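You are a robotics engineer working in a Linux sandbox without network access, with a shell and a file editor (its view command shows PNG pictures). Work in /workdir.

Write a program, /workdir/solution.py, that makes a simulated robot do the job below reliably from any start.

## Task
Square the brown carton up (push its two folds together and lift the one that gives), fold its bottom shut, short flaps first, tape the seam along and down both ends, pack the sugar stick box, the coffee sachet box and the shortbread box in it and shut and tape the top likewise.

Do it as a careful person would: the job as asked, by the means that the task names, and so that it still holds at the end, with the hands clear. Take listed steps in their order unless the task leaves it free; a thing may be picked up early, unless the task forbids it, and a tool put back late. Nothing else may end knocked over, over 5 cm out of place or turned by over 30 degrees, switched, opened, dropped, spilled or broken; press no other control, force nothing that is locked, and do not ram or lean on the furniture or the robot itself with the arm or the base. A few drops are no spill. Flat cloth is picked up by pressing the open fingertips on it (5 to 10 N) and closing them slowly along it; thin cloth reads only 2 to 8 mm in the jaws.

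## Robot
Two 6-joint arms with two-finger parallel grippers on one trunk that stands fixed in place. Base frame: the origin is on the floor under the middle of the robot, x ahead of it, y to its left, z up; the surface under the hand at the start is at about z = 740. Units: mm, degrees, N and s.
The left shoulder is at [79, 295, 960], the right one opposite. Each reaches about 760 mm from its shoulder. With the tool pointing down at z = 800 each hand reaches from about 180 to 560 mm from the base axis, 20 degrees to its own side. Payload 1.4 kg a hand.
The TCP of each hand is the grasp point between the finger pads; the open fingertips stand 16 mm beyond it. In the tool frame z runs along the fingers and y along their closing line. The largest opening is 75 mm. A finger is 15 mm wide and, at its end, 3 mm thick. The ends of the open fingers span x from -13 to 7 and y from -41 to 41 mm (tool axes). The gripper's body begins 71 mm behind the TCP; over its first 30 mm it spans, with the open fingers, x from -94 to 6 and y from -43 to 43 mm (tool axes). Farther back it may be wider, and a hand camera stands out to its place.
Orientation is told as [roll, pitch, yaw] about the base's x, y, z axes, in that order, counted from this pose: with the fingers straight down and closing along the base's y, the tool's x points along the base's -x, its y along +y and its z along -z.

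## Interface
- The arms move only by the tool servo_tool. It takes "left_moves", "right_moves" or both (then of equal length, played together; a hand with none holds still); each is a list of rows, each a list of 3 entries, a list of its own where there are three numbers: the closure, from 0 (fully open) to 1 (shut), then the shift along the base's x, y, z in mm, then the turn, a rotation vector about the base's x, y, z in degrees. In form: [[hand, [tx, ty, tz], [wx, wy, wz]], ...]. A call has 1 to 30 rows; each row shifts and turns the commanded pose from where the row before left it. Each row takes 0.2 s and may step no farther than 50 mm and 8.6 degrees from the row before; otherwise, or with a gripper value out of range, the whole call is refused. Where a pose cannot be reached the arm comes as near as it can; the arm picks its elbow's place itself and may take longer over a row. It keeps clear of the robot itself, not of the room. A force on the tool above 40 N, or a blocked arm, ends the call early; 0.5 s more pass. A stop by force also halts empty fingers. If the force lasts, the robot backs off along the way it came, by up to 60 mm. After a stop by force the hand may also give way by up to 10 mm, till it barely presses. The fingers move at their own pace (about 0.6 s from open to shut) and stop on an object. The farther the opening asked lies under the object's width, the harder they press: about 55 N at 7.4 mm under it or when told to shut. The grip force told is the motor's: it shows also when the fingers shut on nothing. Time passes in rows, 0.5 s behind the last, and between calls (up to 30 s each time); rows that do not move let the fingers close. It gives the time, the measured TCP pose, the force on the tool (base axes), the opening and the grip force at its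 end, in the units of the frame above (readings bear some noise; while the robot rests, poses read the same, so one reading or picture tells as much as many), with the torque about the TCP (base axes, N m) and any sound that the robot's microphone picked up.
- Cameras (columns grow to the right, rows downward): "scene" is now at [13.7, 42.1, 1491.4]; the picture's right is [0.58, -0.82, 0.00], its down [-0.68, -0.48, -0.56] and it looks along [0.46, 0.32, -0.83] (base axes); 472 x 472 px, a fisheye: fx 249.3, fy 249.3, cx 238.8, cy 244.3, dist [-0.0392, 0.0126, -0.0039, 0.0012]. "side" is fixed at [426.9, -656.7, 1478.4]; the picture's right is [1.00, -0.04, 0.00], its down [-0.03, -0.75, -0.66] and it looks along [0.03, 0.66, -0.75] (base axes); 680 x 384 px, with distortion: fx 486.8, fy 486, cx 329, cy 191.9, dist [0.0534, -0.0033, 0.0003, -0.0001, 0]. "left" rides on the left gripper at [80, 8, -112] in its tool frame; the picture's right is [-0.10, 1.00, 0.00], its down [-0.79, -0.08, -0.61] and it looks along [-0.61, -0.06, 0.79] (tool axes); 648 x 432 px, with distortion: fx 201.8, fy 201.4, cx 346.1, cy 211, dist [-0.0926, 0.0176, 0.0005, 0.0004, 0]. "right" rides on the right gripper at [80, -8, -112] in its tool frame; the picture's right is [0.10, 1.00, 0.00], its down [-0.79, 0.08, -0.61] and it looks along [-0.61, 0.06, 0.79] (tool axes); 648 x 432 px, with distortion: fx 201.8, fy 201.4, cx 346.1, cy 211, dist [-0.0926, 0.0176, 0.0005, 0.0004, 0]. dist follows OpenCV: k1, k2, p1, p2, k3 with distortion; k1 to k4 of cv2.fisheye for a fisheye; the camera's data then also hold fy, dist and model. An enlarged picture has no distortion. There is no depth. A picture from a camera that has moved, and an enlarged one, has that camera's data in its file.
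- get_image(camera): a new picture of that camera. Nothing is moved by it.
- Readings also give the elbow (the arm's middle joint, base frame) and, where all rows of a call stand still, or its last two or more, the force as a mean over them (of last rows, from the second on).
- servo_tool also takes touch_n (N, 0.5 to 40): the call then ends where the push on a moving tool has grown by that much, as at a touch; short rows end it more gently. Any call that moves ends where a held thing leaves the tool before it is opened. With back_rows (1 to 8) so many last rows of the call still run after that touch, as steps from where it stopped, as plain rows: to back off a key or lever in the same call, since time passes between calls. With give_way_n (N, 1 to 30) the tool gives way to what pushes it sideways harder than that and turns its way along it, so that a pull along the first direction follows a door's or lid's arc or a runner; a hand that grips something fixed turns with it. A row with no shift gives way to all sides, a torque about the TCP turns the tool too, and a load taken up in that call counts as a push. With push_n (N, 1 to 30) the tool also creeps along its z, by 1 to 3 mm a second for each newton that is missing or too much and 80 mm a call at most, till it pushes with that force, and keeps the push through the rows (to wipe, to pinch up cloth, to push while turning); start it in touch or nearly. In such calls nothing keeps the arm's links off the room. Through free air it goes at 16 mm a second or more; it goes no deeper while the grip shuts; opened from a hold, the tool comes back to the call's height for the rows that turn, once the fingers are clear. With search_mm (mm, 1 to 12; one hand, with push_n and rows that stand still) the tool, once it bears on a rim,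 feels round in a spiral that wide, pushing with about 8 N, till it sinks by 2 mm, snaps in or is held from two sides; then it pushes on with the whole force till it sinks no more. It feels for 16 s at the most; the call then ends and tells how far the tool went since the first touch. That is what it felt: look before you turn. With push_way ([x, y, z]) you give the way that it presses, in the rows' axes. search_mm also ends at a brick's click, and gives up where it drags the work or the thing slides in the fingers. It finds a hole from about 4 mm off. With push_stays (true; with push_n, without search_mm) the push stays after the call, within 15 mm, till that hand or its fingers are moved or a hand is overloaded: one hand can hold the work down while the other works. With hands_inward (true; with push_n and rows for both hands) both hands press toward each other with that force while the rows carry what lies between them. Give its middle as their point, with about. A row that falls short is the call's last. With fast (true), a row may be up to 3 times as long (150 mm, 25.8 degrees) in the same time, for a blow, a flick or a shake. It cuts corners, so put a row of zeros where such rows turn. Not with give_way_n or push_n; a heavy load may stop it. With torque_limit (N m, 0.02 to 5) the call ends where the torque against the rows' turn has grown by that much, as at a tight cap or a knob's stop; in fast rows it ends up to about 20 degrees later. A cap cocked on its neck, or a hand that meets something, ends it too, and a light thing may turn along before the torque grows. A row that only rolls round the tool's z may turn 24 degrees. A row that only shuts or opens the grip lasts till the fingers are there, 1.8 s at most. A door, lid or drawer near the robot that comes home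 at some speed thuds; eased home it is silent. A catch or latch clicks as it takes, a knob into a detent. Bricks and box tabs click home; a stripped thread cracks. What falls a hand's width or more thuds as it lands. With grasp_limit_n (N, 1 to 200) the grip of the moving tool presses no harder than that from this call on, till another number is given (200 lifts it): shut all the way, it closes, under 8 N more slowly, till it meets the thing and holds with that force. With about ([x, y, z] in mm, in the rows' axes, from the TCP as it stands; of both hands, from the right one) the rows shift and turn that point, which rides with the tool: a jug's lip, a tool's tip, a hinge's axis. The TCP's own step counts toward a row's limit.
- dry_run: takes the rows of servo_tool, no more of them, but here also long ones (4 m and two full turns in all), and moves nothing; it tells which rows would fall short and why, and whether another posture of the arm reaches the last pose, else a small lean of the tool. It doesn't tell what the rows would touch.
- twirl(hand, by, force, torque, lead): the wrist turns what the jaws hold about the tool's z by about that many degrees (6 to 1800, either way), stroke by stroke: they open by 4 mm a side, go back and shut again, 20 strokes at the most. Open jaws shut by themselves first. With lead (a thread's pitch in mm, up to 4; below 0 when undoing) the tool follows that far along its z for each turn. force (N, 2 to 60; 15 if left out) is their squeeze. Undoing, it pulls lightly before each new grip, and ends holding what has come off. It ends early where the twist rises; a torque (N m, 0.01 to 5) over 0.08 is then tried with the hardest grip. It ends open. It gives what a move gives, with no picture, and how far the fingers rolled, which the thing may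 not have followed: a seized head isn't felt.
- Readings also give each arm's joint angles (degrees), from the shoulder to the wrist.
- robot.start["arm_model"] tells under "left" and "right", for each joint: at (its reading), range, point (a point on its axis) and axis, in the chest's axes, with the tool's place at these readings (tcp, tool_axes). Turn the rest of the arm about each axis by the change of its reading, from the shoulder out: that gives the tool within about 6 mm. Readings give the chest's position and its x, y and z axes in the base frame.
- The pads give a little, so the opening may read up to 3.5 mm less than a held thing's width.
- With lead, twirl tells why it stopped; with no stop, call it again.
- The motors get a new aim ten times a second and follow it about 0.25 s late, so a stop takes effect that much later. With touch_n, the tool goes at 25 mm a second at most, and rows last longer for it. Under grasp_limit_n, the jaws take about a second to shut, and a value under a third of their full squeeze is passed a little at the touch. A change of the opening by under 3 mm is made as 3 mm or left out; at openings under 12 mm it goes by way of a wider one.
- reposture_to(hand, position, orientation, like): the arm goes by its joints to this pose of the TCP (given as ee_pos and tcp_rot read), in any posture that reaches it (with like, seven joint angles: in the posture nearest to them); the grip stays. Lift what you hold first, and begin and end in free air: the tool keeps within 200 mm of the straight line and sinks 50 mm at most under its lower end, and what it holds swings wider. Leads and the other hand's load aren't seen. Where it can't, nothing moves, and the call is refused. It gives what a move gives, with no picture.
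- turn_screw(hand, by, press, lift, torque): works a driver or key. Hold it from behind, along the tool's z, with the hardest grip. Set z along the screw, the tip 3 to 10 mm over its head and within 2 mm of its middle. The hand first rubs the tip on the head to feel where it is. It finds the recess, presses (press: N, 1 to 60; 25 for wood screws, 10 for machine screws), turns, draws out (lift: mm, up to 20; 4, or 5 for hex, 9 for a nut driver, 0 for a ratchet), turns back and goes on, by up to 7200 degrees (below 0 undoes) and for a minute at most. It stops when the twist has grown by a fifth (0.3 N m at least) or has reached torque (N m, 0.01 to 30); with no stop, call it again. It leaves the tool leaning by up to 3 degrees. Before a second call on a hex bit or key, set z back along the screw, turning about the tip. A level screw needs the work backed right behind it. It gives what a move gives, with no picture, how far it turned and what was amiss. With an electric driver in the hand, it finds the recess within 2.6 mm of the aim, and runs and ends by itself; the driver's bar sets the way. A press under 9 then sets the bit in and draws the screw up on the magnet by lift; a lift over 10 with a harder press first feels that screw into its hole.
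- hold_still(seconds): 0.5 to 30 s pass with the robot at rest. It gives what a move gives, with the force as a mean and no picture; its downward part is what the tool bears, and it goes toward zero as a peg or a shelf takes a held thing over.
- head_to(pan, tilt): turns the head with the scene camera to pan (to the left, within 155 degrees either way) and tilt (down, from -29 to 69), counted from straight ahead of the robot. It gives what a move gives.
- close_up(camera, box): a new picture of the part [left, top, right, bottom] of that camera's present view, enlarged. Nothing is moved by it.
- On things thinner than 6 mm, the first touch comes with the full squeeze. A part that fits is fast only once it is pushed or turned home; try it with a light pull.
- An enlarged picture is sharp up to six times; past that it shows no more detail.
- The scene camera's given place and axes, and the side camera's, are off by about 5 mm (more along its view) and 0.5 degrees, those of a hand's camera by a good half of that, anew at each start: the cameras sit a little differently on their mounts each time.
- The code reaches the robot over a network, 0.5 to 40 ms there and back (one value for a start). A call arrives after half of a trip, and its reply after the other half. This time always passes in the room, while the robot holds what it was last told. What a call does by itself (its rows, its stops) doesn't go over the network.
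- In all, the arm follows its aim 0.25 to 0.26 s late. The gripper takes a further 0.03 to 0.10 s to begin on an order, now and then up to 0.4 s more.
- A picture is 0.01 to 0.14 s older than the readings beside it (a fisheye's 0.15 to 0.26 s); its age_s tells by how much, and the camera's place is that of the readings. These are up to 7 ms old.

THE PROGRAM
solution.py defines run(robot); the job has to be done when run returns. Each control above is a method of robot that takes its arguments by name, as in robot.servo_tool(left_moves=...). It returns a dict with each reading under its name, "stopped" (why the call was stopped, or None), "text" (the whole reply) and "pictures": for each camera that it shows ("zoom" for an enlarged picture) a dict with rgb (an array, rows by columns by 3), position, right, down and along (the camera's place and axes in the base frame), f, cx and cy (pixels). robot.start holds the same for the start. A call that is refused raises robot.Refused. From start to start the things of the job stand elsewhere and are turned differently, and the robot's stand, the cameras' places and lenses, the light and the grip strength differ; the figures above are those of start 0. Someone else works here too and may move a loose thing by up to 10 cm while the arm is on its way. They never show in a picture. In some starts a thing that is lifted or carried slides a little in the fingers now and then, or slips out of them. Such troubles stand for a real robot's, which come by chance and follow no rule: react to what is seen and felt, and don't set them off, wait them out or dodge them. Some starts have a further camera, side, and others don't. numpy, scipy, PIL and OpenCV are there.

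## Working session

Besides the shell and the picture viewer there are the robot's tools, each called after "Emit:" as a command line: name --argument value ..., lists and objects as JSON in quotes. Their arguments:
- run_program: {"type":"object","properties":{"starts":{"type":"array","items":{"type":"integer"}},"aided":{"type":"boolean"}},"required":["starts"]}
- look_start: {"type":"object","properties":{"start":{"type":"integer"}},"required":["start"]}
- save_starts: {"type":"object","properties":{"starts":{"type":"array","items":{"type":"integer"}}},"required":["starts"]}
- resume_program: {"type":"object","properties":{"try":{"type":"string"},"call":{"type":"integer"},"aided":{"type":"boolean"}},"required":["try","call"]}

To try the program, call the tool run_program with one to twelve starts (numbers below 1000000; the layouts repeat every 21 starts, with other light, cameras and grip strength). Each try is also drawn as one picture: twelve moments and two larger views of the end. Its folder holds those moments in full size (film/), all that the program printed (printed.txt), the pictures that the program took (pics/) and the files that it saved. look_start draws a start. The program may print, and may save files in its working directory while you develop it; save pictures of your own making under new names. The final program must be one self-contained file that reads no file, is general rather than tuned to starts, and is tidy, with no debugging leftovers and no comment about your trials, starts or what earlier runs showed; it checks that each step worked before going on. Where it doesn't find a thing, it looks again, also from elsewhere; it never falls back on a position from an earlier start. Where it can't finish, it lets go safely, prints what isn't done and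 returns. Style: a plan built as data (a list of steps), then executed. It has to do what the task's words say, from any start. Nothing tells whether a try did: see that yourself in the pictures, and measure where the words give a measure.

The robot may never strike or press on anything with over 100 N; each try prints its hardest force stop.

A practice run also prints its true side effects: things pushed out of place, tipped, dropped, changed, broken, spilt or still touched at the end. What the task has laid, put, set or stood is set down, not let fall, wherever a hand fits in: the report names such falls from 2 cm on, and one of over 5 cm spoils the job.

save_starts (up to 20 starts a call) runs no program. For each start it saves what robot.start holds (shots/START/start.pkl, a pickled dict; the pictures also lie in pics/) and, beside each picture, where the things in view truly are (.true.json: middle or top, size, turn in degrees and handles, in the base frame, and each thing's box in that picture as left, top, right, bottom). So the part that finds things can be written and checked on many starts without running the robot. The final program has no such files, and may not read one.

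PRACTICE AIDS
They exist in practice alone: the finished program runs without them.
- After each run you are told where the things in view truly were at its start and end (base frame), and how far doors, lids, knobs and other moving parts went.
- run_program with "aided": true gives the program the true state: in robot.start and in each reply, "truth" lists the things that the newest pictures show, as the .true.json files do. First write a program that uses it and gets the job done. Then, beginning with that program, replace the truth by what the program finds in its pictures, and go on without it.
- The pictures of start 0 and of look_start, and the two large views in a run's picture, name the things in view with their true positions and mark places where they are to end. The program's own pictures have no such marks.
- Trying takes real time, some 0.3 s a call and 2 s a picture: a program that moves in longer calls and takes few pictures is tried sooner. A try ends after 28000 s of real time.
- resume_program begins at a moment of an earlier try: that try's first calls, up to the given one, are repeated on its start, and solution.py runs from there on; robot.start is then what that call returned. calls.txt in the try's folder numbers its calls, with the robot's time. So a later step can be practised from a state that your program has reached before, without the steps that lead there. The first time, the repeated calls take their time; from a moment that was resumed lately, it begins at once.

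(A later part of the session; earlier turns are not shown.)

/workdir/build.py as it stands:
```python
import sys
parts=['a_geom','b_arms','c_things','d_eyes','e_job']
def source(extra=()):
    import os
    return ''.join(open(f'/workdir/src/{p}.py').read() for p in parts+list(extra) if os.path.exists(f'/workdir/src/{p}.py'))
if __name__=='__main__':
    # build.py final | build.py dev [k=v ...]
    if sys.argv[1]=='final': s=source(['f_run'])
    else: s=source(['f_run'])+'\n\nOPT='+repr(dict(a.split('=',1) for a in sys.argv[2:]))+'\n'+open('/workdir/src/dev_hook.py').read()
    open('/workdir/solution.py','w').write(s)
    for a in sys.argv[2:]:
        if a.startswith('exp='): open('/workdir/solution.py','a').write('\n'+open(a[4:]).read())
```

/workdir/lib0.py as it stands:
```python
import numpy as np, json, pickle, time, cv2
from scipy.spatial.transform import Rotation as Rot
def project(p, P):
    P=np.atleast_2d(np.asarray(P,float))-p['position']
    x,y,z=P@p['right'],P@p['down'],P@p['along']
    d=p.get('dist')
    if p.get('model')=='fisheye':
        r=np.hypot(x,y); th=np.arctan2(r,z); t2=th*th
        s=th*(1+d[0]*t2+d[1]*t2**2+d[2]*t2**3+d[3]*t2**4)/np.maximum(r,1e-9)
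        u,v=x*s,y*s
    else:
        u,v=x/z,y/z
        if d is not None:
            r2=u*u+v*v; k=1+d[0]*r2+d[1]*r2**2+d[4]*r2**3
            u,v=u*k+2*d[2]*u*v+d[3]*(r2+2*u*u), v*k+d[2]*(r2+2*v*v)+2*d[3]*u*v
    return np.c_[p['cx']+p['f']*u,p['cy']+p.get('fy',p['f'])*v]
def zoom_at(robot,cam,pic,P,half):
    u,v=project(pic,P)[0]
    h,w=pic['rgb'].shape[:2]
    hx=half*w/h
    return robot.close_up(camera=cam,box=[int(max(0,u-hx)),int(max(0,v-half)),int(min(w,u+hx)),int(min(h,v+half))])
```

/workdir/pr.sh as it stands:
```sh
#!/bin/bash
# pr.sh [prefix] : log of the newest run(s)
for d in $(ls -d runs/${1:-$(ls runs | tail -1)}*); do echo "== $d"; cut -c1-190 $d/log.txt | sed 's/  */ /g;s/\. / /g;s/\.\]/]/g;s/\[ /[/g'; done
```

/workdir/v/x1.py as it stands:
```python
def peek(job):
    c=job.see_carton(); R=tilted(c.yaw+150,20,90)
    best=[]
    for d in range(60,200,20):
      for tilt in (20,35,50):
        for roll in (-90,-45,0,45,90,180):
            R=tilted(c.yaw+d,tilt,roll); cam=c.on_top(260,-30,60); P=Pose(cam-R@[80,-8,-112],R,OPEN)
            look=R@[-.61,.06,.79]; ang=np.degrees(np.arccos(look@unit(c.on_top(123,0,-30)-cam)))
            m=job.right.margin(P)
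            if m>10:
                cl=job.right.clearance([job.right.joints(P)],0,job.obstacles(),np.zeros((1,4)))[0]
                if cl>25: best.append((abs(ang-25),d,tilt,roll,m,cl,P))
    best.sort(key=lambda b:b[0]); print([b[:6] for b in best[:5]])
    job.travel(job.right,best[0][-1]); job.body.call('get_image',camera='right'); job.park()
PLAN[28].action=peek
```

```bash
cd /workdir; cat dry2.py; cat src/dev_hook.py; cat ed.py
```

```text
"""offline run of the plan with a fake robot and perfect eyes"""
import sys,json,glob,types,warnings; sys.path.insert(0,'/workdir'); warnings.simplefilter('ignore')
import build,numpy as np
from scipy.spatial import cKDTree
import geo
M=types.ModuleType('sol'); sys.modules['sol']=M; exec(compile(build.source(),'sol','exec'),M.__dict__); globals().update({k:v for k,v in M.__dict__.items() if not k.startswith('__')})
np.set_printoptions(precision=1,suppress=True,linewidth=200)
EDGE=dict(enumerate([(250,735),(260,520),(200,600),(245,530),(295,440),(330,530),(240,600),(210,620),(340,470),(205,500),(265,550),(225,520),(300,520),(205,600),(340,540),(270,500),(270,500),(200,520),(230,600),(215,600),(270,460)]))
def truth(s):
    T={}
    for f in glob.glob(f'/workdir/shots/{s}/pics/*.true.json'):
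        for t in json.load(open(f))['things']: T[t['name']]=t
    return T
def flat_truth(T):
    if 'brown carton left wall' in T and 'brown carton right wall' in T:
        l,r=[np.array(T['brown carton '+k+' wall']['centre']) for k in ('left','right')]; c=(l+r)/2
        return Carton(c[0],c[1],heading(r-l),90.,2.)
    for side,u in (('front',-85),('left',-120),('right',120),('back',85)):
        for end,t in (('bottom',-92),('top',92)):
            k=f'brown carton {side} {end} flap'
            if k in T:
                yaw=wrapped(heading(T[k]['axis'])+90,180)-90; c=np.array(T[k]['centre'])-u*toward(yaw)-t*toward(yaw+90); return Carton(c[0],c[1],yaw,90.,2.)
class FakeEyes:
    S=1
    def __init__(s,body): s.T=truth(s.S)
    def room(s): return types.SimpleNamespace(front=EDGE[s.S][0],left=EDGE[s.S][1],fixtures=[])
    def carton(s,g,any):
        if g: return g
        return flat_truth(s.T)
    def goods(s,g,any): return {k:g[k] or on_table(*s.T[k]['centre'][:2],s.T[k]['yaw'],GOODS[k]) for k in g}
    def gun(s,g,any): return g or on_table(602,-500,18,GUN_SIZE)
    def bare_seam(s,c): return 0
    def shows_inside(s,c,n): return n not in JOB[0].goods
    def roller(s,h,p,a,c): return p,a
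    def __getattr__(s,n): return lambda *a,**k: True
RealEyes=M.Eyes; M.Eyes=FakeEyes
def gap(L,R):
    A=geo.hand('left',L.p,L.R,75*(1-L.grip)); B=geo.hand('right',R.p,R.R,75*(1-R.grip)); fat=lambda k:16 if k in('wrist','fore') else 0
    if np.linalg.norm(L.p-R.p)>520: return (99,)
    return min((round(cKDTree(P).query(Q)[0].min()-fat(k)-fat(m)),k,m) for k,P in A.items() for m,Q in B.items())
class Fake:
    class Refused(Exception): pass
    def __init__(s):
        s.t=0; s.start={'text':'','stopped':None,'pictures':{}}
        for h,p in (('left',[330,220,1000]),('right',[270,-60,960])): s.start.update({h+'_ee_pos':p,h+'_tcp_rot':[0,0,0],h+'_grip_width':75})
    def servo_tool(s,**k):
        s.t+=.5+.2*max(len(k.get(h+'_moves',[])) for h in ('left','right')); return dict(s.start,text='heard: rip, snap')
    def hold_still(s,seconds): s.t+=seconds; return s.start
import os
LOG=[]; CHECK=True; FING='FING' in os.environ
_move=Body.move
def line():
    f=sys._getframe(2); out=[]
    while f:
        if f.f_code.co_filename=='sol' and f.f_code.co_name not in('go','move','travel'): out.append(f'{f.f_code.co_name}:{f.f_lineno}')
        f=f.f_back
    return '<'.join(out[:2])
def move(s,paths,**k):
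    job=JOB[0]; where=line(); cur={a:a.pose for a in s.arms}; aim={a:a.aim for a in s.arms}; worst={'m':(99,),'gap':(99,),'body':(99,),'err':(0,),'gun':(99,),'handle':(99,)}; hit={}
    for i in range(max(map(len,paths.values()))):
        for a,p in paths.items():
            q=p[min(i,len(p)-1)]; m=a.margin(q); worst['m']=min(worst['m'],(round(m),a.side,i,'q%d'%np.argmin(np.minimum(a.joints(q)-JOINT_LOW,JOINT_HIGH-a.joints(q)))))
            if m<0: LOG.append((where,worst,hit)); raise Trouble(f'reach {where} {worst["m"]}')
            prev=aim[a]; cur[a]=q; aim[a]=a.command(q); worst['err']=max(worst['err'],(round(np.linalg.norm(aim[a].p-q.p)),a.side))
            mid=Pose((prev.p+aim[a].p)/2,turned(turn_between(prev.R,aim[a].R)/2)@prev.R)
            worst['m']=min(worst['m'],(round(a.margin(aim[a])),a.side,i,'cmd'),(round(a.margin(mid)),a.side,i,'mid'))
            worst['body']=min(worst['body'],(round(min(geo.body(a.side,x.p,x.R) for x in (q,aim[a]))),a.side))
            if CHECK and job.carton and not (s.opening(a)<6 and q.grip==1 and s.holding.get(a)):
                Hn=geo.hand(a.side,q.p,q.R,75*(1-q.grip))
                for j,b in enumerate(job.carton.panels()):
                    for nm,P in Hn.items():
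                        d=b.distance(P).min()
                        if nm[0]=='f' and nm!='fore':
                            if FING and d<2: key=f'{a.side[0]}F/{SIDES[j//3][0]}{"Wud"[j%3]}'; hit[key]=min(hit.get(key,99),round(d))
                        elif d<5: key=f'{a.side[0]}{nm}/{SIDES[j//3][0]}{"Wud"[j%3]}'; hit[key]=min(hit.get(key,99),round(d))
        if CHECK:
            worst['gap']=min(worst['gap'],gap(aim[s.left],aim[s.right]))
            if len(s.right.load):
                G=s.right.load; P=cur[s.right].p+G[:,:3]@cur[s.right].R.T; L=cur[s.left]
                worst['gun']=min(worst['gun'],(round((cKDTree(np.concatenate(list(geo.hand('left',L.p,L.R,75*(1-L.grip)).values()))).query(P)[0]-G[:,3]).min()),))
                pl=s.left.chain(s.left.joints(L))[2]; Q=np.r_[np.linspace(pl[1],pl[2],15),np.linspace(pl[2],pl[3],15)]
                worst['handle']=min(worst['handle'],(round((cKDTree(Q).query(P)[0]-G[:,3]).min()-36),))
    LOG.append((where,worst,hit)); _move(s,paths,**k)
REAL=(Body.measured,Body.opening); Body.move=move; Body.holding={}
Body.measured=lambda s,a:a.pose.relaxed() if a.pose else Pose(np.array(s.reading[a.side+'_ee_pos'],float),DOWN,0)
def opening(s,a):
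    f=sys._getframe(1).f_code.co_name
    return {'shut_on_flap':2.8,'take_gun':21.8,'take_box':50,'idle':2.8 if a.aim and a.aim.grip==1 else 75}.get(f,75)
Body.opening=opening
JOB=[None]
_drag=Job.drag_nearer
def drag(job,name):
    P=[]; go=job.go
    def spy(arm,*p,**k): P.append(p[0].p+p[0].R@TIP); go(arm,*p,**k)
    job.go=spy; _drag(job,name); job.go=go; b=job.goods[name]; d=(P[-1]-P[0])*[1,1,0]; e=(P[0]-b.centre)*[1,1,0]; r=np.linalg.norm(e)
    w=np.exp(-np.linalg.norm(d)/60); e2=unit(unit(e)*w+unit(d)*(1-w)); c=P[-1]-e2*r
    job.goods[name]=on_table(c[0],c[1],heading(e2),b.size); print('    drag',name,b.centre[:2],'->',c[:2])
Job.drag_nearer=drag
_put=Job.put_box
def put(job,name,place,lean): print('    carry',name,job.box_in_hand[1].centre[:2],'->',place.centre[:2],round(heading(place.axes[:,0]))); _put(job,name,place,lean)
Job.put_box=put
def show():
    for w,x,hit in LOG:
        out=[f'{k}{v}' for k,v in x.items() if (v[0]>95 if k=='err' else v[0]<{'m':4,'gap':35,'body':5,'gun':20,'handle':25}[k])]
        if out or hit: print('   ',w,*out,hit or '')
    LOG.clear()
def newjob(S):
    FakeEyes.S=S; r=Fake(); job=Job(r); JOB[0]=job; return job,r
def run(S,upto=99,quiet=False):
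    job,r=newjob(S)
    for st in M.PLAN[:upto]:
        name=st.name
        try: st.action(job)
        except Trouble as e: show(); print(S,name,'TROUBLE',e); return
        show()
        if not quiet: print(S,name,'t=%.0f'%r.t)
if __name__=='__main__':
    for S in sys.argv[2:]: run(int(S),int(sys.argv[1]),len(sys.argv)>3)
# ======== development only
import sys,pickle,warnings,types,traceback
warnings.simplefilter('ignore'); np.set_printoptions(precision=1,suppress=True,linewidth=200)
sys.path.insert(0,'/workdir')
from lib0 import project as _project
EDGE=dict(enumerate([(250,735),(260,520),(200,600),(245,530),(295,440),(330,530),(240,600),(210,620),(340,470),(205,500),(265,550),(225,520),(300,520),(205,600),(340,540),(270,500),(270,500),(200,520),(230,600),(215,600),(270,460)]))
import builtins
LOG=open('log.txt','w'); TRACK=open('track.txt','w')
def print(*a,**k): builtins.print(*a,file=LOG,flush=True)
D=types.SimpleNamespace(n=0,T={},job=None,looks=[],states={},start=None,fails=[])
def note(reply):
    for t in reply.get('truth',[]): D.T[t['name'].replace('brown carton ','')]=dict(t,n=D.n)
def true_carton(guess=None):
    T=D.T; g=lambda k:np.array(T[k]['centre'],float)
    if not all(k in T for k in ('back wall','brown carton','back top flap','back bottom flap')): return None
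    C=(g('back wall')+g('brown carton'))/2
    d=g('back wall')-g('brown carton'); t=np.array(T['back wall']['axis'],float); corner=180-T['back wall']['now']
    if 'back top flap' in T and 'back bottom flap' in T: t=unit(np.array(T['back top flap']['pivot'])-T['back bottom flap']['pivot'])
    a=np.array(T['back top flap']['axis'],float) if 'back top flap' in T else a
    a=unit(a)*np.sign(a@toward(-65)); yaw=heading(a); floored=guess.floored if guess else False
    end='top' if floored else 'bottom'; t=unit(g('back '+end+' flap') if 0 else np.array(T['back '+end+' flap']['pivot'])-g('back wall'))
    tip=np.degrees(np.arctan2(-t@np.cross(Z,a),t[2])); n=np.cross(t,a)
    if (g('back wall')-g('brown carton'))@n<0: d=-d
    if abs(corner-90)>1.5 and (d@a>0)!=(corner<90): corner=180-corner
    flaps={}
    for k in SIDES:
        f=T.get(f'{k} {end} flap')
        if f and (k=='front' or k+' wall' in T):
            v=g(k+' wall' if k!='front' else 'brown carton')-C
            if k in('left','right'): side='right' if v@a>0 else 'left'
            else: side='back' if v@n>0 else 'front'
            flaps[side]=f['now']
    c=Carton(C[0],C[1],yaw,tip,corner,floored,dict(dict.fromkeys(SIDES,0.),**flaps)); c.z=C[2]; c.roll=np.degrees(np.arcsin(a[2])); return c
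def cstr(c):
    if c is None: return '?'
    return f"({c.x:.0f},{c.y:.0f}) yaw {c.yaw:.0f}"+(f" tip {c.tip:.0f}" if abs(c.tip)>1.5 else '')+(f" roll {c.roll:.0f}" if abs(getattr(c,'roll',0))>1.5 else '')+(f" dz {c.z-c.centre[2]:.0f}" if abs(getattr(c,'z',c.centre[2])-c.centre[2])>3 else '')+(f" al {c.corner:.0f}" if abs(c.corner-90)>2.5 else '')+' '+' '.join(f'{k[0]}{v:.0f}' for k,v in c.flaps.items() if abs(v)>1.5)
def true_box(name,size):
    t=D.T[name]; return on_table(*t['centre'][:2],t['yaw'],size)
def record(kind,pic,guess):
    b=D.job.body; D.looks.append(dict(kind=kind,n=D.n,pic={k:v for k,v in pic.items() if k!='rgb'},png=cv2.imencode('.png',pic['rgb'])[1],truth={k:v for k,v in D.T.items() if v['n']==D.n},guess=plain(guess),reading={k:v for k,v in b.reading.items() if k not in('pictures','truth','text')},load=[a.load for a in b.arms],step=D.step))
def plain(x):
    if isinstance(x,dict): return {k:plain(v) for k,v in x.items()}
    if isinstance(x,list): return [plain(v) for v in x]
    if isinstance(x,tuple): return tuple(plain(v) for v in x)
    if hasattr(x,'__dataclass_fields__'): return ('__',type(x).__name__,{k:plain(getattr(x,k)) for k in x.__dataclass_fields__})
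    return x
def unplain(x):
    if isinstance(x,dict): return {k:unplain(v) for k,v in x.items()}
    if isinstance(x,list): return [unplain(v) for v in x]
    if isinstance(x,tuple) and len(x)==3 and isinstance(x[0],str) and x[0]=='__': return globals()[x[1]](**unplain(x[2]))
    if isinstance(x,tuple): return tuple(unplain(v) for v in x)
    return x
#EYES
def fresh(k): return D.T.get(k,{}).get('n',-9)>=D.n-1
_look=Eyes.look
def look(s,points):
    v=_look(s,points); f=sys._getframe(1); kind=f.f_code.co_name; L=f.f_locals
    record(kind,D.last['pictures']['zoom'],[L.get(k) for k in ('point','axes','height')] if kind=='roller' else L.get('guess',L.get('guesses',L.get('carton')))); D.looks[-1].update(mount=s.mount,wood=s.wood,anywhere=L.get('anywhere')); return v
Eyes.look=look
def spy(name,report):
    f=getattr(Eyes,name)
    def g(s,*a):
        r=f(s,*a); D.looks[-1]['result']=plain(r)
        try: t='NOT SEEN' if r is None and name!='calibrate' else report(s,r,*a)
        except Exception as e: t=f'? {e!r}'
        if t: print('   see',D.n,name,t)
        return r
    setattr(Eyes,name,g)
def rep_carton(s,c,g,any):
    t=true_carton(g); moved=g and (np.hypot(c.x-g.x,c.y-g.y)>40 or c.tip!=g.tip)
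    if t is None or not fresh('back wall'): return f'moved {cstr(g)} -> {cstr(c)}' if moved else ''
    e=np.array([c.x-t.x,c.y-t.y,c.yaw-t.yaw,c.corner-t.corner])
    if moved or (abs(e)>[6,6,3,8]).any() or abs(c.tip-t.tip)>20: return f'{"moved "+cstr(g)+" -> " if moved else ""}{cstr(c)} TRUE {cstr(t)}'
def berr(b,k,per): return np.r_[b.centre[:2]-D.T[k]['centre'][:2],wrapped(heading(b.axes[:,0])-D.T[k]['yaw'],per)]
def rep_goods(s,G,g,any):
    return ' '.join(f'{k[:3]} {berr(b,k,180)}' for k,b in G.items() if fresh(k) and abs(berr(b,k,180)).max()>6)+' '.join(f' {k[:3]} moved {(b.centre-g[k].centre)[:2]}' for k,b in G.items() if g[k] and np.linalg.norm(b.centre-g[k].centre)>25)
def rep_gun(s,b,g,any):
    k='red tape gun'; return (f'err {berr(b,k,360)}' if fresh(k) and abs(berr(b,k,360)).max()>6 else '')+(f' moved {(b.centre-g.centre)[:2]}' if g and np.linalg.norm(b.centre-g.centre)>30 else '')
def rep_roller(s,r,hand,point,axes,h):
    A=D.job.carton.axes; out=f'seen-read {(r[0]-point)@A} turn {turn_between(axes,r[1])@A}'
    if fresh('red tape gun'): P,G=true_gun(axes); out+=f' err {(r[0]-P)@A}'
    return out
spy('carton',rep_carton); spy('goods',rep_goods); spy('gun',rep_gun); spy('roller',rep_roller); spy('calibrate',lambda s,r:f'{s.mount[:3]} {s.mount[3:].round(2).tolist()}')
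spy('room',lambda s,r:f'{r.front} {r.left} {[(f.centre[:2],f.size[1]) for f in r.fixtures]}')
def true_gun(axes):
    t=D.T['red tape gun']; c=np.array(t['centre'],float); d=unit(c-np.array(t['handles'][0]))
    from scipy.optimize import least_squares
    def res(w):
        G=turned(w)@axes; v=G[:,1] if abs(G[2,1])<abs(G[2,0]) else G[:,0]
        return np.r_[(G@unit([94,18,0])-d)*57,np.degrees(np.arccos(G[2,2]))-t['tilt'],w*[.05,.05,.5]]
    G=turned(least_squares(res,np.zeros(3)).x)@axes; return c+G@GUN_ROLLER,G
def roller_str(job):
    b=job.body; m=b.measured(b.right); spot,hold=job.gun_in_hand; c=true_carton(job.carton); out=f" rol{((m.p+m.R@spot-c.on_top())@c.axes).round()}"
    if 'look' in OPT:
        job.eyes.look(m.p+m.R@spot+lattice(2)*250); P,G=true_gun(m.R@hold.T); out+=f" true{((P-c.on_top())@c.axes).round()} turn{(turn_between(m.R@hold.T,G)@c.axes).round()}"
    if OPT.get('look')=='2' and (m.p+m.R@spot-c.on_top())@c.a>30:
        if not hasattr(D,'side'): D.side=b.call('get_image',camera='side')['pictures']['side']
        u,v=_project(D.side,c.on_top(110))[0]; b.call('close_up',camera='side',box=[int(u-57),int(v-40),int(u+57),int(v+40)])
    return out
_call=Body.call
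def call(s,name,**k):
    D.n+=1; r=D.last=_call(s,name,**k); note(r)
    f=sys._getframe(1); names=[]
    while f:
        if f.f_code.co_name not in('go','move','play','run','run1','f','call','g','<module>') and f.f_code.co_filename==call.__code__.co_filename: names.append(f.f_code.co_name)
        f=f.f_back
    try: c=cstr(true_carton(D.job.carton))+('' if fresh('back wall') else '?')
    except Exception: c='?'
    builtins.print(D.n,name[:5],'<'.join(names[:3]),'|',c,'|',*[f"{k[:3]}{np.array(D.T[k]['centre']).round().astype(int).tolist()}{D.T[k]['yaw']:.0f}{'' if fresh(k) else '?'}".replace(' ','') for k in ['red tape gun',*GOODS] if k in D.T],'|',*[f"{a.side[0]}{s.measured(a).p.round().astype(int).tolist()}{s.opening(a):.0f}".replace(' ','') for a in s.arms],*[l for l in r['text'].split('\n') if 'heard' in l or 'reach' in l],file=TRACK,flush=True)
    return r
Body.call=call
_play=Body.play
def play(s,*a):
    r=_play(s,*a)
    if r[0]: print('  stop',D.n,r[0][:110])
    return r
Body.play=play
_move=Body.move
def move(s,paths,**k):
    f=sys._getframe(1); names=[]
    while f:
        if f.f_code.co_name not in('go','move','travel','run','<module>') and f.f_code.co_filename==move.__code__.co_filename: names.append(f'{f.f_code.co_name}:{f.f_lineno}')
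        f=f.f_back
    s.sounds0=len(s.sounds)
    try: _move(s,paths,**k)
    except Trouble as e: print('  !!',D.n,names[:2],str(e)[:60]); raise
    if any(n.split(':')[0] in OPT.get('v','').split(',') for n in names) and 'park' not in str(names):
        print('  ',D.n,names[0].split(':')[0][:9],cstr(true_carton(D.job.carton)),*[f'e{a.side[0]}{(s.measured(a).p-a.pose.p).round()}' for a in paths],s.sounds[s.sounds0:].replace('heard:',''),roller_str(D.job) if 'tape_seam' in str(names) and s.right in paths else '',tip_str(D.job,list(paths)[0]) if 'push_flap' in names[0] else '')
Body.move=move
def tip_str(job,arm):
    c=true_carton(job.carton); side='front' if 'long' in D.step else 'back' if 'hold' in D.step else arm.side; f=c.flap(side); m=job.body.measured(arm); P=m.p+m.R@TIP-f.hinge; an=c.flaps[side]
    return f"tip r{P@f.along(an):.0f} h{P@f.outward(an):.0f} n{P@c.n:.0f}"
def post_mortem(job):
    b=job.body; P=job.carton.centre if job.carton else [450,-100,800]
    for cam,h in (('scene',90),('side',150)):
        try:
            u,v=_project(b.call('get_image',camera=cam)['pictures'][cam],P)[0]; b.call('close_up',camera=cam,box=[int(max(u-h,0)),int(max(v-h*.8,0)),int(u+h),int(min(v+h*.8,384))])
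        except Exception as e: print('no',cam)
real_run=run
def run(robot):
    try: run1(robot)
    finally:
        try: robot.close_up(camera='scene',box=[226,440,246,460])
        except Exception: pass
        pickle.dump(D.looks,open('looks.pkl','wb')); LOG.close(); L=open('log.txt').read().split('\n')
        builtins.print(len(D.fails),'troubles |',*[l[:50] for l in L if l][-1:],'| stops',sum(l.startswith('  stop') for l in L))
def run1(robot):
    note(robot.start); job=D.job=Job(robot); first=0; D.n=0; D.step=''
    if 'resume' in OPT:
        import glob,re
        tr,n=[(d.split('/')[-2],n) for d in glob.glob(f'/workdir/runs/{OPT["resume"]}*/calls.txt') for n,t in re.findall(r'^(\d+) ([\d.]+) s',open(d).read(),re.M) if abs(float(t)-robot.start['time_s'])<.16 and int(n) in pickle.load(open(d.replace('calls.txt','states.pkl'),'rb'))][0]; print('resumed',tr,n)
        S=pickle.load(open(f'/workdir/runs/{tr}/states.pkl','rb')); D.states={k:v for k,v in S.items() if k<=int(n)}; st=unplain(S[int(n)]); D.n=int(n); first=st['next']; D.T=dict(st['T'],**D.T)
        job.__dict__.update(st['job']); job.eyes.__dict__.update(st['eyes'])
        for a,x in zip(job.body.arms,st['arms']): a.__dict__.update(x)
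    class Stop(Exception): pass
    count=[0]
    def wrap(st,i):
        act=st.action
        def f(job):
            D.step=name=st.name
            if i>=int(OPT.get('upto',99)) or count[0]>=int(OPT.get('steps',999)): raise Stop
            count[0]+=1
            try: act(job)
            except Trouble as trouble:
                print(f'FAILED {name}: {trouble} |',D.n,cstr(true_carton(job.carton))); D.fails.append(name); post_mortem(job)
                if OPT.get('retry')=='0': raise Stop
                raise
            c=true_carton(job.carton); extra=''
            if name.startswith('pack') and c: t=D.T[name[9:]]; extra=f"{(np.array(t['centre'])-c.centre)@c.axes} yaw {wrapped(t['yaw']-c.yaw,180):.0f} tilt {t['tilt']}"
            print(f'{i} #{D.n} t={job.body.reading["time_s"]:.0f} {name}:',cstr(c),extra,job.body.sounds.replace('heard:','').replace(', ',' ').replace('rip','r').replace(' r','r') if 'tape_seam' not in OPT.get('v','') else ''); job.body.sounds=''
            D.states[D.n]=plain(dict(next=i+1,T=dict(D.T),job={k:v for k,v in job.__dict__.items() if k not in('body','left','right','go','move','eyes')},eyes={k:v for k,v in job.eyes.__dict__.items() if k!='body'},arms=[dict(a.__dict__) for a in job.body.arms]))
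            pickle.dump(D.states,open('states.pkl','wb'))
        st.action=f
    for i,st in enumerate(PLAN): wrap(st,i)
    del PLAN[:first]; globals()['Job']=type('J',(),{'__new__':lambda c,r:job})
    try: real_run(robot)
    except Stop: pass
    except Exception: traceback.print_exc(file=LOG)
    if 'steps' in OPT: post_mortem(job)
G,B,T,E,J,R=['/workdir/src/'+p+'.py' for p in ('a_geom','b_arms','c_things','d_eyes','e_job','f_run')]
def sub(path,old,new):
    s=open(path).read(); assert s.count(old)==1,(s.count(old),old); open(path,'w').write(s.replace(old,new))
def cut(path,start,end,new=''):
    s=open(path).read(); assert s.count(start)==1,(s.count(start),start); i=s.index(start); j=s.index(end,i); open(path,'w').write(s[:i]+new+s[j:])
```

```bash
cd /workdir; time python3 dry2.py 6 1 2 3 4 5 6 7 8 9 10 11 12 13 14 15 16 17 18 19 20 2>&1 | grep -v "square_up\|carry" | cut -c1-170 | head -80
```

```text
    together:1056<lay_down:1428 {'rcam/rW': 1, 'rrail/rd': 0, 'rcam/bW': 3, 'rrail/bd': 3}
    together:1056<lay_down:1430 {'rcam/rW': 1, 'rrail/rd': 0, 'rcam/bW': 5}
    drag shortbread box [615.  42.] -> [562.4 126. ]
    drag coffee sachet box [754. 114.] -> [644.3 210.4]
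    drag_nearer:1256<tidy_goods:1269 err(102, 'left') 
    together:1056<lay_down:1428 {'rcam/rW': 1, 'rrail/rd': 0, 'rcam/bW': 3, 'rrail/bd': 3}
    together:1056<lay_down:1430 {'rcam/rW': 1, 'rrail/rd': 0, 'rcam/bW': 5}
    drag shortbread box [641. 289.] -> [573.8 366.8]
    together:1056<slide_carton:1325 err(97, 'left') 
    together:1056<lay_down:1428 {'rcam/rW': 1, 'rrail/rd': 0, 'rcam/bW': 3, 'rrail/bd': 3}
    together:1056<lay_down:1430 {'rcam/rW': 1, 'rrail/rd': 0, 'rcam/bW': 5}
    drag shortbread box [654.  10.] -> [518.1  82.1]
    together:1056<lay_down:1428 {'rcam/rW': 2, 'rcam/bW': 3, 'rrail/bd': 3}
    together:1056<lay_down:1430 {'rcam/rW': 3}
    together:1056<lay_down:1428 {'rcam/bW': 3}
    drag sugar stick box [ 718. -134.] -> [ 709.3 -235.2]
    drag sugar stick box [ 709.3 -235.2] -> [725.2 -50.5]
    drag sugar stick box [725.2 -50.5] -> [603.2  34.2]
    drag_nearer:1255<tidy_goods:1269 err(100, 'left') 
    drag_nearer:1256<tidy_goods:1269 err(109, 'left') 
    together:1056<lay_down:1428 {'rcam/rW': 1, 'rrail/rd': 0, 'rcam/bW': 3, 'rrail/bd': 3}
    together:1056<lay_down:1430 {'rcam/rW': 1, 'rrail/rd': 0, 'rcam/bW': 5}
    together:1056<lay_down:1428 {'rcam/rW': 4, 'rcam/bW': 3, 'rrail/bd': 3}
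    together:1056<lay_down:1430 {'rcam/rW': 3}
    together:1056<lay_down:1428 {'rcam/bW': 3}
real	1m37.800s
user	1m37.599s
sys	0m0.295s
```

```bash
cd /workdir; python3 build.py dev v=lay_down && cp -r src v/src_118 && wc -l solution.py
```

```text
1921 solution.py
```

Emit:
run_program --starts '[1,3,5,7]' --aided true

```text
start 1: the program ran to its end; ended at 299 s after 134 calls; force stops 0; side effects: none; picture: runs/118_start1/film.png
truly, at the start (base frame, mm): brown carton middle [471.0, -60.0, 742.0], turned -88.0 degrees; sugar stick box middle [330.0, 179.0, 758.0], turned 31.0 degrees; brown carton inside top [427.0, -62.0, 828.0], turned -88.0 degrees; coffee sachet box middle [462.0, 197.0, 760.0], turned -97.0 degrees; shortbread box middle [582.0, 190.0, 757.0], turned 12.0 degrees; brown carton left bottom flap middle [380.0, -29.0, 749.0], turned to 0.0 degrees (shut 90.0, open 0.0); brown carton front bottom flap middle [377.0, -64.0, 742.0], turned to 0.0 degrees (shut 90.0, open 0.0); brown carton back bottom flap middle [384.0, -234.0, 752.0], turned to 0.0 degrees (shut 90.0, open 0.0); brown carton left wall middle [470.0, -25.0, 749.0], turned to 2.0 degrees (shut 90.0, open 0.0); brown carton right bottom flap middle [390.0, -269.0, 745.0], turned to -0.0 degrees (shut 90.0, open 0.0); brown carton back wall middle [478.0, -230.0, 752.0], turned to 178.0 degrees (shut 90.0, open 0.0); brown carton left top flap middle [559.0, -21.0, 749.0], turned to 0.0 degrees (shut 90.0, open 0.0); brown carton right wall middle [480.0, -265.0, 745.0], turned to 2.0 degrees (shut 90.0, open 0.0); brown carton front top flap middle [565.0, -56.0, 742.0], turned to 0.0 degrees (shut 90.0, open 0.0); brown carton back top flap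 middle [572.0, -226.0, 752.0], turned to 0.0 degrees (shut 90.0, open 0.0); brown carton right top flap middle [570.0, -261.0, 745.0], turned to -0.0 degrees (shut 90.0, open 0.0)
truly, at the end (base frame, mm): brown carton middle [427.0, -24.0, 742.0], turned -51.0 degrees; sugar stick box middle [330.0, 179.0, 758.0], turned 31.0 degrees; brown carton inside top [392.0, -52.0, 828.0], turned -51.0 degrees; coffee sachet box middle [455.0, 221.0, 760.0], turned -94.0 degrees; shortbread box middle [580.0, 200.0, 757.0], turned 4.0 degrees; brown carton right bottom flap middle [461.0, -208.0, 816.0], turned to -0.0 degrees (shut 90.0, open 0.0); brown carton back bottom flap middle [408.0, -150.0, 892.0], turned to 0.0 degrees (shut 90.0, open 0.0); red tape gun middle [602.0, -469.0, 769.0], turned 18.0 degrees
truly, parts that move: brown carton left bottom flap turns from 90 (shut) to 0 (open) degrees: 0 at the start, 0 to 0 on the way, 0 at the end; brown carton front bottom flap turns from 90 (shut) to 0 (open) degrees: 0 at the start, 0 to 0.9 on the way, 0.9 at the end; brown carton back bottom flap turns from 90 (shut) to 0 (open) degrees: 0 at the start, 0 to 0 on the way, 0 at the end; brown carton left wall turns from 90 (shut) to 0 (open) degrees: 2 at the start, 2 to 135 on the way, 59.8 at the end; brown carton right bottom flap turns from 90 (shut) to 0 (open) degrees: -0 at the start, -0 to -0 on the way, -0 at the end; brown carton back wall turns from 90 (shut) to 0 (open) degrees: 178 at the start, 45 to 178 on the way, 120.2 at the end; brown carton left top flap turns from 90 (shut) to 0 (open) degrees: 0 at the start, 0 to 1.5 on the way, 1.4 at the end; brown carton right wall turns from 90 (shut) to 0 (open) degrees: 2 at the start, 2 to 135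 on the way, 59.8 at the end
4 troubles | Not done: stand the carton bottom up, lay the tape | stops 19

start 3: the program ran to its end; ended at 331 s after 156 calls; force stops 0; side effects: none; picture: runs/118_start3/film.png
truly, at the start (base frame, mm): brown carton middle [495.0, -15.0, 742.0], turned -90.0 degrees; sugar stick box middle [438.0, 166.0, 758.0], turned 31.0 degrees; brown carton inside top [450.0, -15.0, 828.0], turned -90.0 degrees; coffee sachet box middle [497.0, 315.0, 760.0], turned 73.0 degrees; shortbread box middle [648.0, 229.0, 757.0], turned 134.0 degrees; brown carton back bottom flap middle [401.0, -185.0, 752.0], turned to 0.0 degrees (shut 90.0, open 0.0); brown carton front bottom flap middle [401.0, -15.0, 742.0], turned to 0.0 degrees (shut 90.0, open 0.0); brown carton left bottom flap middle [405.0, 20.0, 749.0], turned to 0.0 degrees (shut 90.0, open 0.0); brown carton right bottom flap middle [405.0, -220.0, 745.0], turned to -0.0 degrees (shut 90.0, open 0.0); brown carton back wall middle [495.0, -185.0, 752.0], turned to 178.0 degrees (shut 90.0, open 0.0); brown carton left wall middle [495.0, 20.0, 749.0], turned to 2.0 degrees (shut 90.0, open 0.0); brown carton right wall middle [495.0, -220.0, 745.0], turned to 2.0 degrees (shut 90.0, open 0.0); brown carton back top flap middle [589.0, -185.0, 752.0], turned to 0.0 degrees (shut 90.0, open 0.0); brown carton front top flap middle [589.0, -15.0, 742.0], turned to 0.0 degrees (shut 90.0, open 0.0); brown carton left top flap middle [585.0, 20.0, 749.0], turned to 0.0 degrees (shut 90.0, open 0.0); brown carton right top flap middle [585.0, -220.0, 745.0], turned to -0.0 degrees (shut 90.0, open 0.0)
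truly, at the end (base frame, mm): brown carton middle [588.0, 70.0, 859.0], turned -20.0 degrees; sugar stick box middle [429.0, 196.0, 758.0], turned 13.0 degrees; brown carton inside top [607.0, 121.0, 940.0], turned -20.0 degrees; coffee sachet box middle [497.0, 315.0, 760.0], turned 73.0 degrees; shortbread box middle [587.0, 255.0, 757.0], turned -144.0 degrees; red tape gun middle [549.0, -466.0, 769.0], turned 10.0 degrees; brown carton left top flap middle [531.0, 217.0, 822.0], turned to 0.2 degrees (shut 90.0, open 0.0); brown carton left wall middle [516.0, 177.0, 901.0], turned to 78.2 degrees (shut 90.0, open 0.0)
truly, parts that move: brown carton back bottom flap turns from 90 (shut) to 0 (open) degrees: 0 at the start, 0 to 3.2 on the way, 1.3 at the end; brown carton front bottom flap turns from 90 (shut) to 0 (open) degrees: 0 at the start, 0 to 0.4 on the way, 0.4 at the end; brown carton left bottom flap turns from 90 (shut) to 0 (open) degrees: 0 at the start, -0.8 to 0 on the way, -0.8 at the end; brown carton right bottom flap turns from 90 (shut) to 0 (open) degrees: -0 at the start, -0.1 to -0 on the way, -0.1 at the end; brown carton back wall turns from 90 (shut) to 0 (open) degrees: 178 at the start, 45 to 178 on the way, 124.6 at the end; brown carton left wall turns from 90 (shut) to 0 (open) degrees: 2 at the start, 2 to 135 on the way, 78.2 at the end; brown carton right wall turns from 90 (shut) to 0 (open) degrees: 2 at the start, 2 to 135 on the way, 55.4 at the end; brown carton back top flap turns from 90 (shut) to 0 (open) degrees: 0 at the start, 0 to 0.8 on the way, 0.8 at the end
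4 troubles | Not done: stand the carton bottom up, lay the tape | stops 14

start 5: the program ran to its end; ended at 679 s after 261 calls; force stops 0; side effects: none; picture: runs/118_start5/film.png
truly, at the start (base frame, mm): brown carton middle [473.0, -170.0, 742.0], turned -81.0 degrees; sugar stick box middle [483.0, 202.0, 758.0], turned -169.0 degrees; brown carton inside top [429.0, -177.0, 828.0], turned -81.0 degrees; coffee sachet box middle [754.0, 114.0, 760.0], turned 80.0 degrees; shortbread box middle [615.0, 42.0, 757.0], turned 88.0 degrees; brown carton left bottom flap middle [379.0, -149.0, 749.0], turned to 0.0 degrees (shut 90.0, open 0.0); brown carton front bottom flap middle [381.0, -184.0, 742.0], turned to 0.0 degrees (shut 90.0, open 0.0); brown carton left wall middle [468.0, -136.0, 749.0], turned to 2.0 degrees (shut 90.0, open 0.0); brown carton back bottom flap middle [406.0, -352.0, 752.0], turned to 0.0 degrees (shut 90.0, open 0.0); brown carton back wall middle [499.0, -338.0, 752.0], turned to 178.0 degrees (shut 90.0, open 0.0); brown carton left top flap middle [557.0, -122.0, 749.0], turned to 0.0 degrees (shut 90.0, open 0.0); brown carton front top flap middle [566.0, -157.0, 742.0], turned to 0.0 degrees (shut 90.0, open 0.0); brown carton back top flap middle [591.0, -325.0, 752.0], turned to 0.0 degrees (shut 90.0, open 0.0)
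truly, at the end (base frame, mm): brown carton middle [453.0, -133.0, 742.0], turned -150.0 degrees; sugar stick box middle [436.0, 294.0, 758.0], turned -130.0 degrees; brown carton inside top [430.0, -94.0, 828.0], turned -150.0 degrees; coffee sachet box middle [598.0, 284.0, 760.0], turned 131.0 degrees; shortbread box middle [542.0, 268.0, 757.0], turned 131.0 degrees; brown carton right top flap middle [381.0, -279.0, 827.0], turned to 0.6 degrees (shut 90.0, open 0.0); brown carton right wall middle [335.0, -202.0, 827.0], turned to 80.3 degrees (shut 90.0, open 0.0); brown carton back top flap middle [476.0, -228.0, 914.0], turned to -1.3 degrees (shut 90.0, open 0.0); brown carton back wall middle [428.0, -147.0, 913.0], turned to 99.7 degrees (shut 90.0, open 0.0); brown carton right bottom flap middle [289.0, -124.0, 827.0], turned to -1.2 degrees (shut 90.0, open 0.0); brown carton front top flap middle [500.0, -214.0, 742.0], turned to 1.0 degrees (shut 90.0, open 0.0)
truly, parts that move: brown carton left bottom flap turns from 90 (shut) to 0 (open) degrees: 0 at the start, 0 to 0 on the way, 0 at the end; brown carton front bottom flap turns from 90 (shut) to 0 (open) degrees: 0 at the start, 0 to 6.6 on the way, 1.2 at the end; brown carton left wall turns from 90 (shut) to 0 (open) degrees: 2 at the start, 2 to 135 on the way, 80.8 at the end; brown carton back bottom flap turns from 90 (shut) to 0 (open) degrees: 0 at the start, -1.1 to 11.7 on the way, 0.7 at the end; brown carton back wall turns from 90 (shut) to 0 (open) degrees: 178 at the start, 45 to 178 on the way, 99.7 at the end; brown carton left top flap turns from 90 (shut) to 0 (open) degrees: 0 at the start, 0 to 2 on the way, 0.7 at the end; brown carton front top flap turns from 90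 (shut) to 0 (open) degrees: 0 at the start, 0 to 1.1 on the way, 1 at the end; brown carton back top flap turns from 90 (shut) to 0 (open) degrees: 0 at the start, -2 to 4.9 on the way, -1.3 at the end
4 troubles | Not done: lay the carton with its bottom toward th | stops 0

start 7: the program ran to its end; ended at 501 s after 197 calls; force stops 0; side effects: none; picture: runs/118_start7/film.png
truly, at the start (base frame, mm): brown carton middle [467.0, -54.0, 742.0], turned -89.0 degrees; sugar stick box middle [324.0, 317.0, 758.0], turned -13.0 degrees; brown carton inside top [422.0, -55.0, 828.0], turned -89.0 degrees; coffee sachet box middle [484.0, 147.0, 760.0], turned -59.0 degrees; shortbread box middle [641.0, 289.0, 757.0], turned -82.0 degrees; brown carton front bottom flap middle [373.0, -55.0, 742.0], turned to 0.0 degrees (shut 90.0, open 0.0); brown carton left bottom flap middle [376.0, -20.0, 749.0], turned to 0.0 degrees (shut 90.0, open 0.0); brown carton back bottom flap middle [376.0, -225.0, 752.0], turned to 0.0 degrees (shut 90.0, open 0.0); brown carton left wall middle [466.0, -19.0, 749.0], turned to 2.0 degrees (shut 90.0, open 0.0); brown carton back wall middle [470.0, -224.0, 752.0], turned to 178.0 degrees (shut 90.0, open 0.0); brown carton left top flap middle [556.0, -17.0, 749.0], turned to 0.0 degrees (shut 90.0, open 0.0); brown carton front top flap middle [561.0, -52.0, 742.0], turned to 0.0 degrees (shut 90.0, open 0.0); brown carton back top flap middle [564.0, -222.0, 752.0], turned to 0.0 degrees (shut 90.0, open 0.0)
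truly, at the end (base frame, mm): brown carton middle [490.0, 97.0, 742.0], turned -114.0 degrees; sugar stick box middle [325.0, 321.0, 758.0], turned -10.0 degrees; brown carton inside top [449.0, 115.0, 828.0], turned -114.0 degrees; coffee sachet box middle [455.0, 330.0, 760.0], turned -22.0 degrees; shortbread box middle [539.0, 348.0, 757.0], turned -65.0 degrees; brown carton left bottom flap middle [435.0, 195.0, 810.0], turned to -0.8 degrees (shut 90.0, open 0.0); red tape gun middle [581.0, -503.0, 769.0], turned -1.0 degrees
truly, parts that move: brown carton front bottom flap turns from 90 (shut) to 0 (open) degrees: 0 at the start, 0 to 4.4 on the way, 0.8 at the end; brown carton left bottom flap turns from 90 (shut) to 0 (open) degrees: 0 at the start, -5.8 to 0.6 on the way, -0.8 at the end; brown carton back bottom flap turns from 90 (shut) to 0 (open) degrees: 0 at the start, 0 to 10.4 on the way, 1.4 at the end; brown carton left wall turns from 90 (shut) to 0 (open) degrees: 2 at the start, 2 to 135 on the way, 49.9 at the end; brown carton back wall turns from 90 (shut) to 0 (open) degrees: 178 at the start, 45 to 178 on the way, 130.1 at the end; brown carton left top flap turns from 90 (shut) to 0 (open) degrees: 0 at the start, 0 to 1.5 on the way, 1.2 at the end; brown carton front top flap turns from 90 (shut) to 0 (open) degrees: 0 at the start, 0 to 0.6 on the way, 0.6 at the end; brown carton back top flap turns from 90 (shut) to 0 (open) degrees: 0 at the start, -1.6 to 4.7 on the way, 1.2 at the end
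4 troubles | Not done: lay the carton with its bottom toward th | stops 0
```

```bash
cd /workdir; for s in 1 3 5 7; do ./pr.sh 118_start$s | head -26; done
```

```text
== runs/118_start1
 see 7 calibrate [-1.8 0.3 8.4] [-0.51, -0.17, -0.15]
 see 8 room 240.0 602.0 [(array([780., -115]), np.float64(450.0))]
0 #11 t=12 look round: (474,-145) yaw -88 tip 90 al 2 
1 #12 t=12 set the goods ready: (474,-145) yaw -88 tip 90 al 2 
2 #21 t=32 slide the carton into place: (460,-194) yaw -80 tip 90 al 2 
3 #44 t=108 square the carton up: (434,-69) yaw -79 tip 90 al 94 
 47 approach (434,-69) yaw -79 tip 90 al 94 el[2 1 2] 
 48 approach (434,-69) yaw -79 tip 90 al 94 er[1 -2 1] 
 50 approach (434,-69) yaw -79 tip 90 al 94 el[1 -1 -1] 
 51 approach (434,-69) yaw -79 tip 90 al 94 er[1 -2 -4] 
 53 together (429,-34) yaw -81 tip 90 roll 5 dz 13 al 56 el[5 -18 19] er[-8 16 -0] 
 54 together (428,-12) yaw -81 tip 88 dz -4 al 77 el[34 -24 49] er[-29 37 28] 
 55 together (440,-34) yaw -77 tip 90 al 54 el[2 -3 -1] er[1 -0 -0] 
 see 58 carton moved (466,-77) yaw -45 tip 90 al 94 -> (440,-33) yaw -77 tip 90 al 52 
 60 approach (440,-34) yaw -77 tip 90 al 54 el[2 1 2] 
 61 approach (440,-34) yaw -77 tip 90 al 54 er[-1 -3 -1] 
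 63 together (436,-18) yaw -78 tip 90 al 66 el[6 -11 15] er[-4 5 -0] 
 64 together (455,-56) yaw -52 tip 90 roll 2 dz 5 al 59 el[24 -4 29] er[-2 2 4] 
 65 together (454,-57) yaw -51 tip 90 al 60 el[2 -4 0] er[1 0 0] 
4 #68 t=172 lay the carton with its bottom toward the robot: (454,-57) yaw -51 tip 90 al 60 
 stop 71 a pose was out of reach
 stop 72 a pose was out of reach
 !! 72 ['approach:1031', 'take_handle:1436'] a pose was out of reach
FAILED stand the carton bottom up: a pose was out of reach | 72 (454,-57) yaw -51 tip 90 al 60 
Could not stand the carton bottom up: a pose was out of reach.
== runs/118_start3
 see 7 calibrate [0.7 -3 2.6] [0.43, -0.34, -0.38]
 see 8 room 284.0 606.0 [(array([870., -100]), np.float64(440.0))]
0 #11 t=9 look round: (495,-100) yaw -90 tip 90 al 2 
1 #38 t=59 set the goods ready: (495,-100) yaw -90 tip 90 al 2 
2 #54 t=88 slide the carton into place: (462,-192) yaw -80 tip 90 al 2 
3 #77 t=164 square the carton up: (443,-62) yaw -83 tip 90 al 94 
 80 approach (443,-62) yaw -83 tip 90 al 94 el[-3 3 0] 
 81 approach (443,-62) yaw -83 tip 90 al 94 er[-0 -3 -1] 
 83 together (446,-62) yaw -83 tip 90 el[-3 -5 6] er[0 6 1] 
 84 together (444,-8) yaw -81 tip 88 dz -4 al 76 el[32 -23 50] er[-27 40 29] 
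 85 together (442,-24) yaw -83 tip 90 al 54 el[2 1 1] er[2 4 2] 
 see 88 carton moved (466,-77) yaw -45 tip 90 al 94 -> (443,-23) yaw -83 tip 90 al 54 
 90 approach (442,-24) yaw -83 tip 90 al 54 el[-1 5 0] 
 91 approach (442,-23) yaw -83 tip 90 al 56 er[2 1 4] 
 93 together (438,-4) yaw -83 tip 90 al 71 el[7 -6 16] er[-3 4 1] 
 94 together (450,-40) yaw -58 tip 90 roll 6 dz 19 al 50 b3 el[33 13 25] er[-12 7 7] 
 95 together (442,-44) yaw -52 tip 90 al 55 el[2 2 -1] er[2 3 1] 
4 #98 t=225 lay the carton with its bottom toward the robot: (442,-44) yaw -52 tip 90 al 55 
 stop 101 a pose was out of reach
 stop 102 a pose was out of reach
 !! 102 ['approach:1031', 'take_handle:1436'] a pose was out of reach
FAILED stand the carton bottom up: a pose was out of reach | 102 (442,-44) yaw -52 tip 90 al 55 
Could not stand the carton bottom up: a pose was out of reach.
 !! 107 ['let_go:1046', 'run1:1918'] the left hand cannot reach [224 -95 917]
4 #111 t=249 lay the carton with its bottom toward the robot: (448,-45) yaw -52 tip 90 al 55 
== runs/118_start5
 see 7 calibrate [1 -2.6 0.7] [-0.4, 0.09, -0.05]
 see 8 room 340.0 450.0 [(array([920., -300]), np.float64(440.0))]
0 #11 t=8 look round: (486,-254) yaw -81 tip 90 al 2 
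 see 33 goods sho moved [-85.2 64.2]
 see 41 goods cof moved [-139.7 65.5]
1 #54 t=101 set the goods ready: (486,-254) yaw -81 tip 90 al 2 
2 #64 t=121 slide the carton into place: (464,-246) yaw -80 tip 90 al 2 
3 #87 t=199 square the carton up: (442,-124) yaw -82 tip 90 al 94 
 90 approach (442,-124) yaw -82 tip 90 al 94 el[2 2 4] 
 91 approach (442,-124) yaw -82 tip 90 al 94 er[-1 -0 0] 
 93 together (442,-118) yaw -83 tip 90 el[-3 -7 9] er[-2 9 2] 
 94 together (435,-32) yaw -81 tip 90 al 100 el[34 -24 56] er[-33 35 7] 
 95 together (420,-6) yaw -85 tip 90 al 130 el[4 -3 5] er[-0 2 1] 
 see 98 carton moved (466,-77) yaw -45 tip 90 al 94 -> (416,-55) yaw -89 tip 90 al 94 
 100 approach (417,-54) yaw -89 tip 90 al 94 el[2 2 4] 
 101 approach (417,-54) yaw -89 tip 90 al 94 er[-0 -0 1] 
 103 together (420,-50) yaw -90 tip 90 al 85 el[-1 -9 10] er[-3 7 2] 
 104 together (436,-6) yaw -85 tip 90 al 82 el[36 -25 57] er[-35 37 6] 
 105 together (432,-10) yaw -85 tip 93 dz -5 al 79 f3 el[24 -20 41] er[-1 2 0] 
 see 108 carton moved (466,-77) yaw -45 tip 90 al 94 -> (425,3) yaw -91 tip 90 al 94 
 110 approach (426,6) yaw -91 tip 90 al 94 el[1 1 2] 
 111 approach (426,6) yaw -91 tip 90 al 94 er[-1 -1 0] 
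 113 together (428,4) yaw -92 tip 90 el[-1 -8 7] er[-4 8 6] 
 114 together (446,32) yaw -89 tip 90 al 78 el[36 -23 55] er[-35 37 6] 
 115 together (436,38) yaw -89 tip 96 dz -8 al 82 f7 el[26 -18 41] er[-2 2 -1] 
== runs/118_start7
 see 7 calibrate [-0 -1.2 1.3] [-0.09, -0.38, -0.15]
 see 8 room 244.0 598.0 [(array([740., -40]), np.float64(440.0))]
0 #11 t=12 look round: (468,-139) yaw -89 tip 90 al 2 
 see 33 goods sho moved [-102.3 51 ]
1 #33 t=56 set the goods ready: (468,-139) yaw -89 tip 90 al 2 
2 #42 t=75 slide the carton into place: (458,-191) yaw -80 tip 90 al 2 
3 #65 t=151 square the carton up: (437,-69) yaw -80 tip 90 al 94 
 68 approach (437,-69) yaw -80 tip 90 al 94 el[2 2 3] 
 69 approach (437,-69) yaw -80 tip 90 al 94 er[-3 -2 0] 
 71 together (436,-42) yaw -82 tip 90 roll 3 dz 10 al 62 el[5 -15 20] er[-8 11 2] 
 72 together (434,-10) yaw -80 tip 90 al 80 el[34 -23 55] er[-34 35 7] 
 73 together (428,8) yaw -80 tip 92 dz -4 f2 el[28 -15 43] er[-1 -0 3] 
 see 76 carton moved (466,-77) yaw -45 tip 90 al 94 -> (430,-2) yaw -82 tip 90 al 103 
 78 approach (427,10) yaw -82 tip 90 al 94 el[1 3 2] 
 79 approach (427,10) yaw -82 tip 90 al 94 er[-0 -2 3] 
 81 together (426,34) yaw -84 tip 90 roll 3 dz 8 al 63 el[4 -15 18] er[-10 11 5] 
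 82 together (424,54) yaw -81 tip 90 al 74 el[32 -22 51] er[-34 36 9] 
 83 together (424,26) yaw -82 tip 90 al 48 el[1 0 1] er[0 -0 3] 
 see 86 carton moved (466,-77) yaw -45 tip 90 al 94 -> (418,22) yaw -2 tip 90 al 94 
 89 approach (430,46) yaw -92 tip 90 al 52 el[0 1 3] 
 91 approach (430,46) yaw -92 tip 90 al 52 er[2 -3 3] 
 see 92 carton (421,19) yaw -1 tip 90 al 96 TRUE (430,46) yaw -92 tip 90 al 52 
 93 together (424,50) yaw -97 tip 92 dz -4 al 55 b5 el[-6 12 -7] er[7 -1 5] 
 95 together (474,-69) yaw -136 tip 90 al 70 b10 el[-1 2 8] er[1 4 9] 
 96 together (474,-70) yaw -136 tip 90 al 68 el[0 2 -0] er[-0 -1 2] 
```

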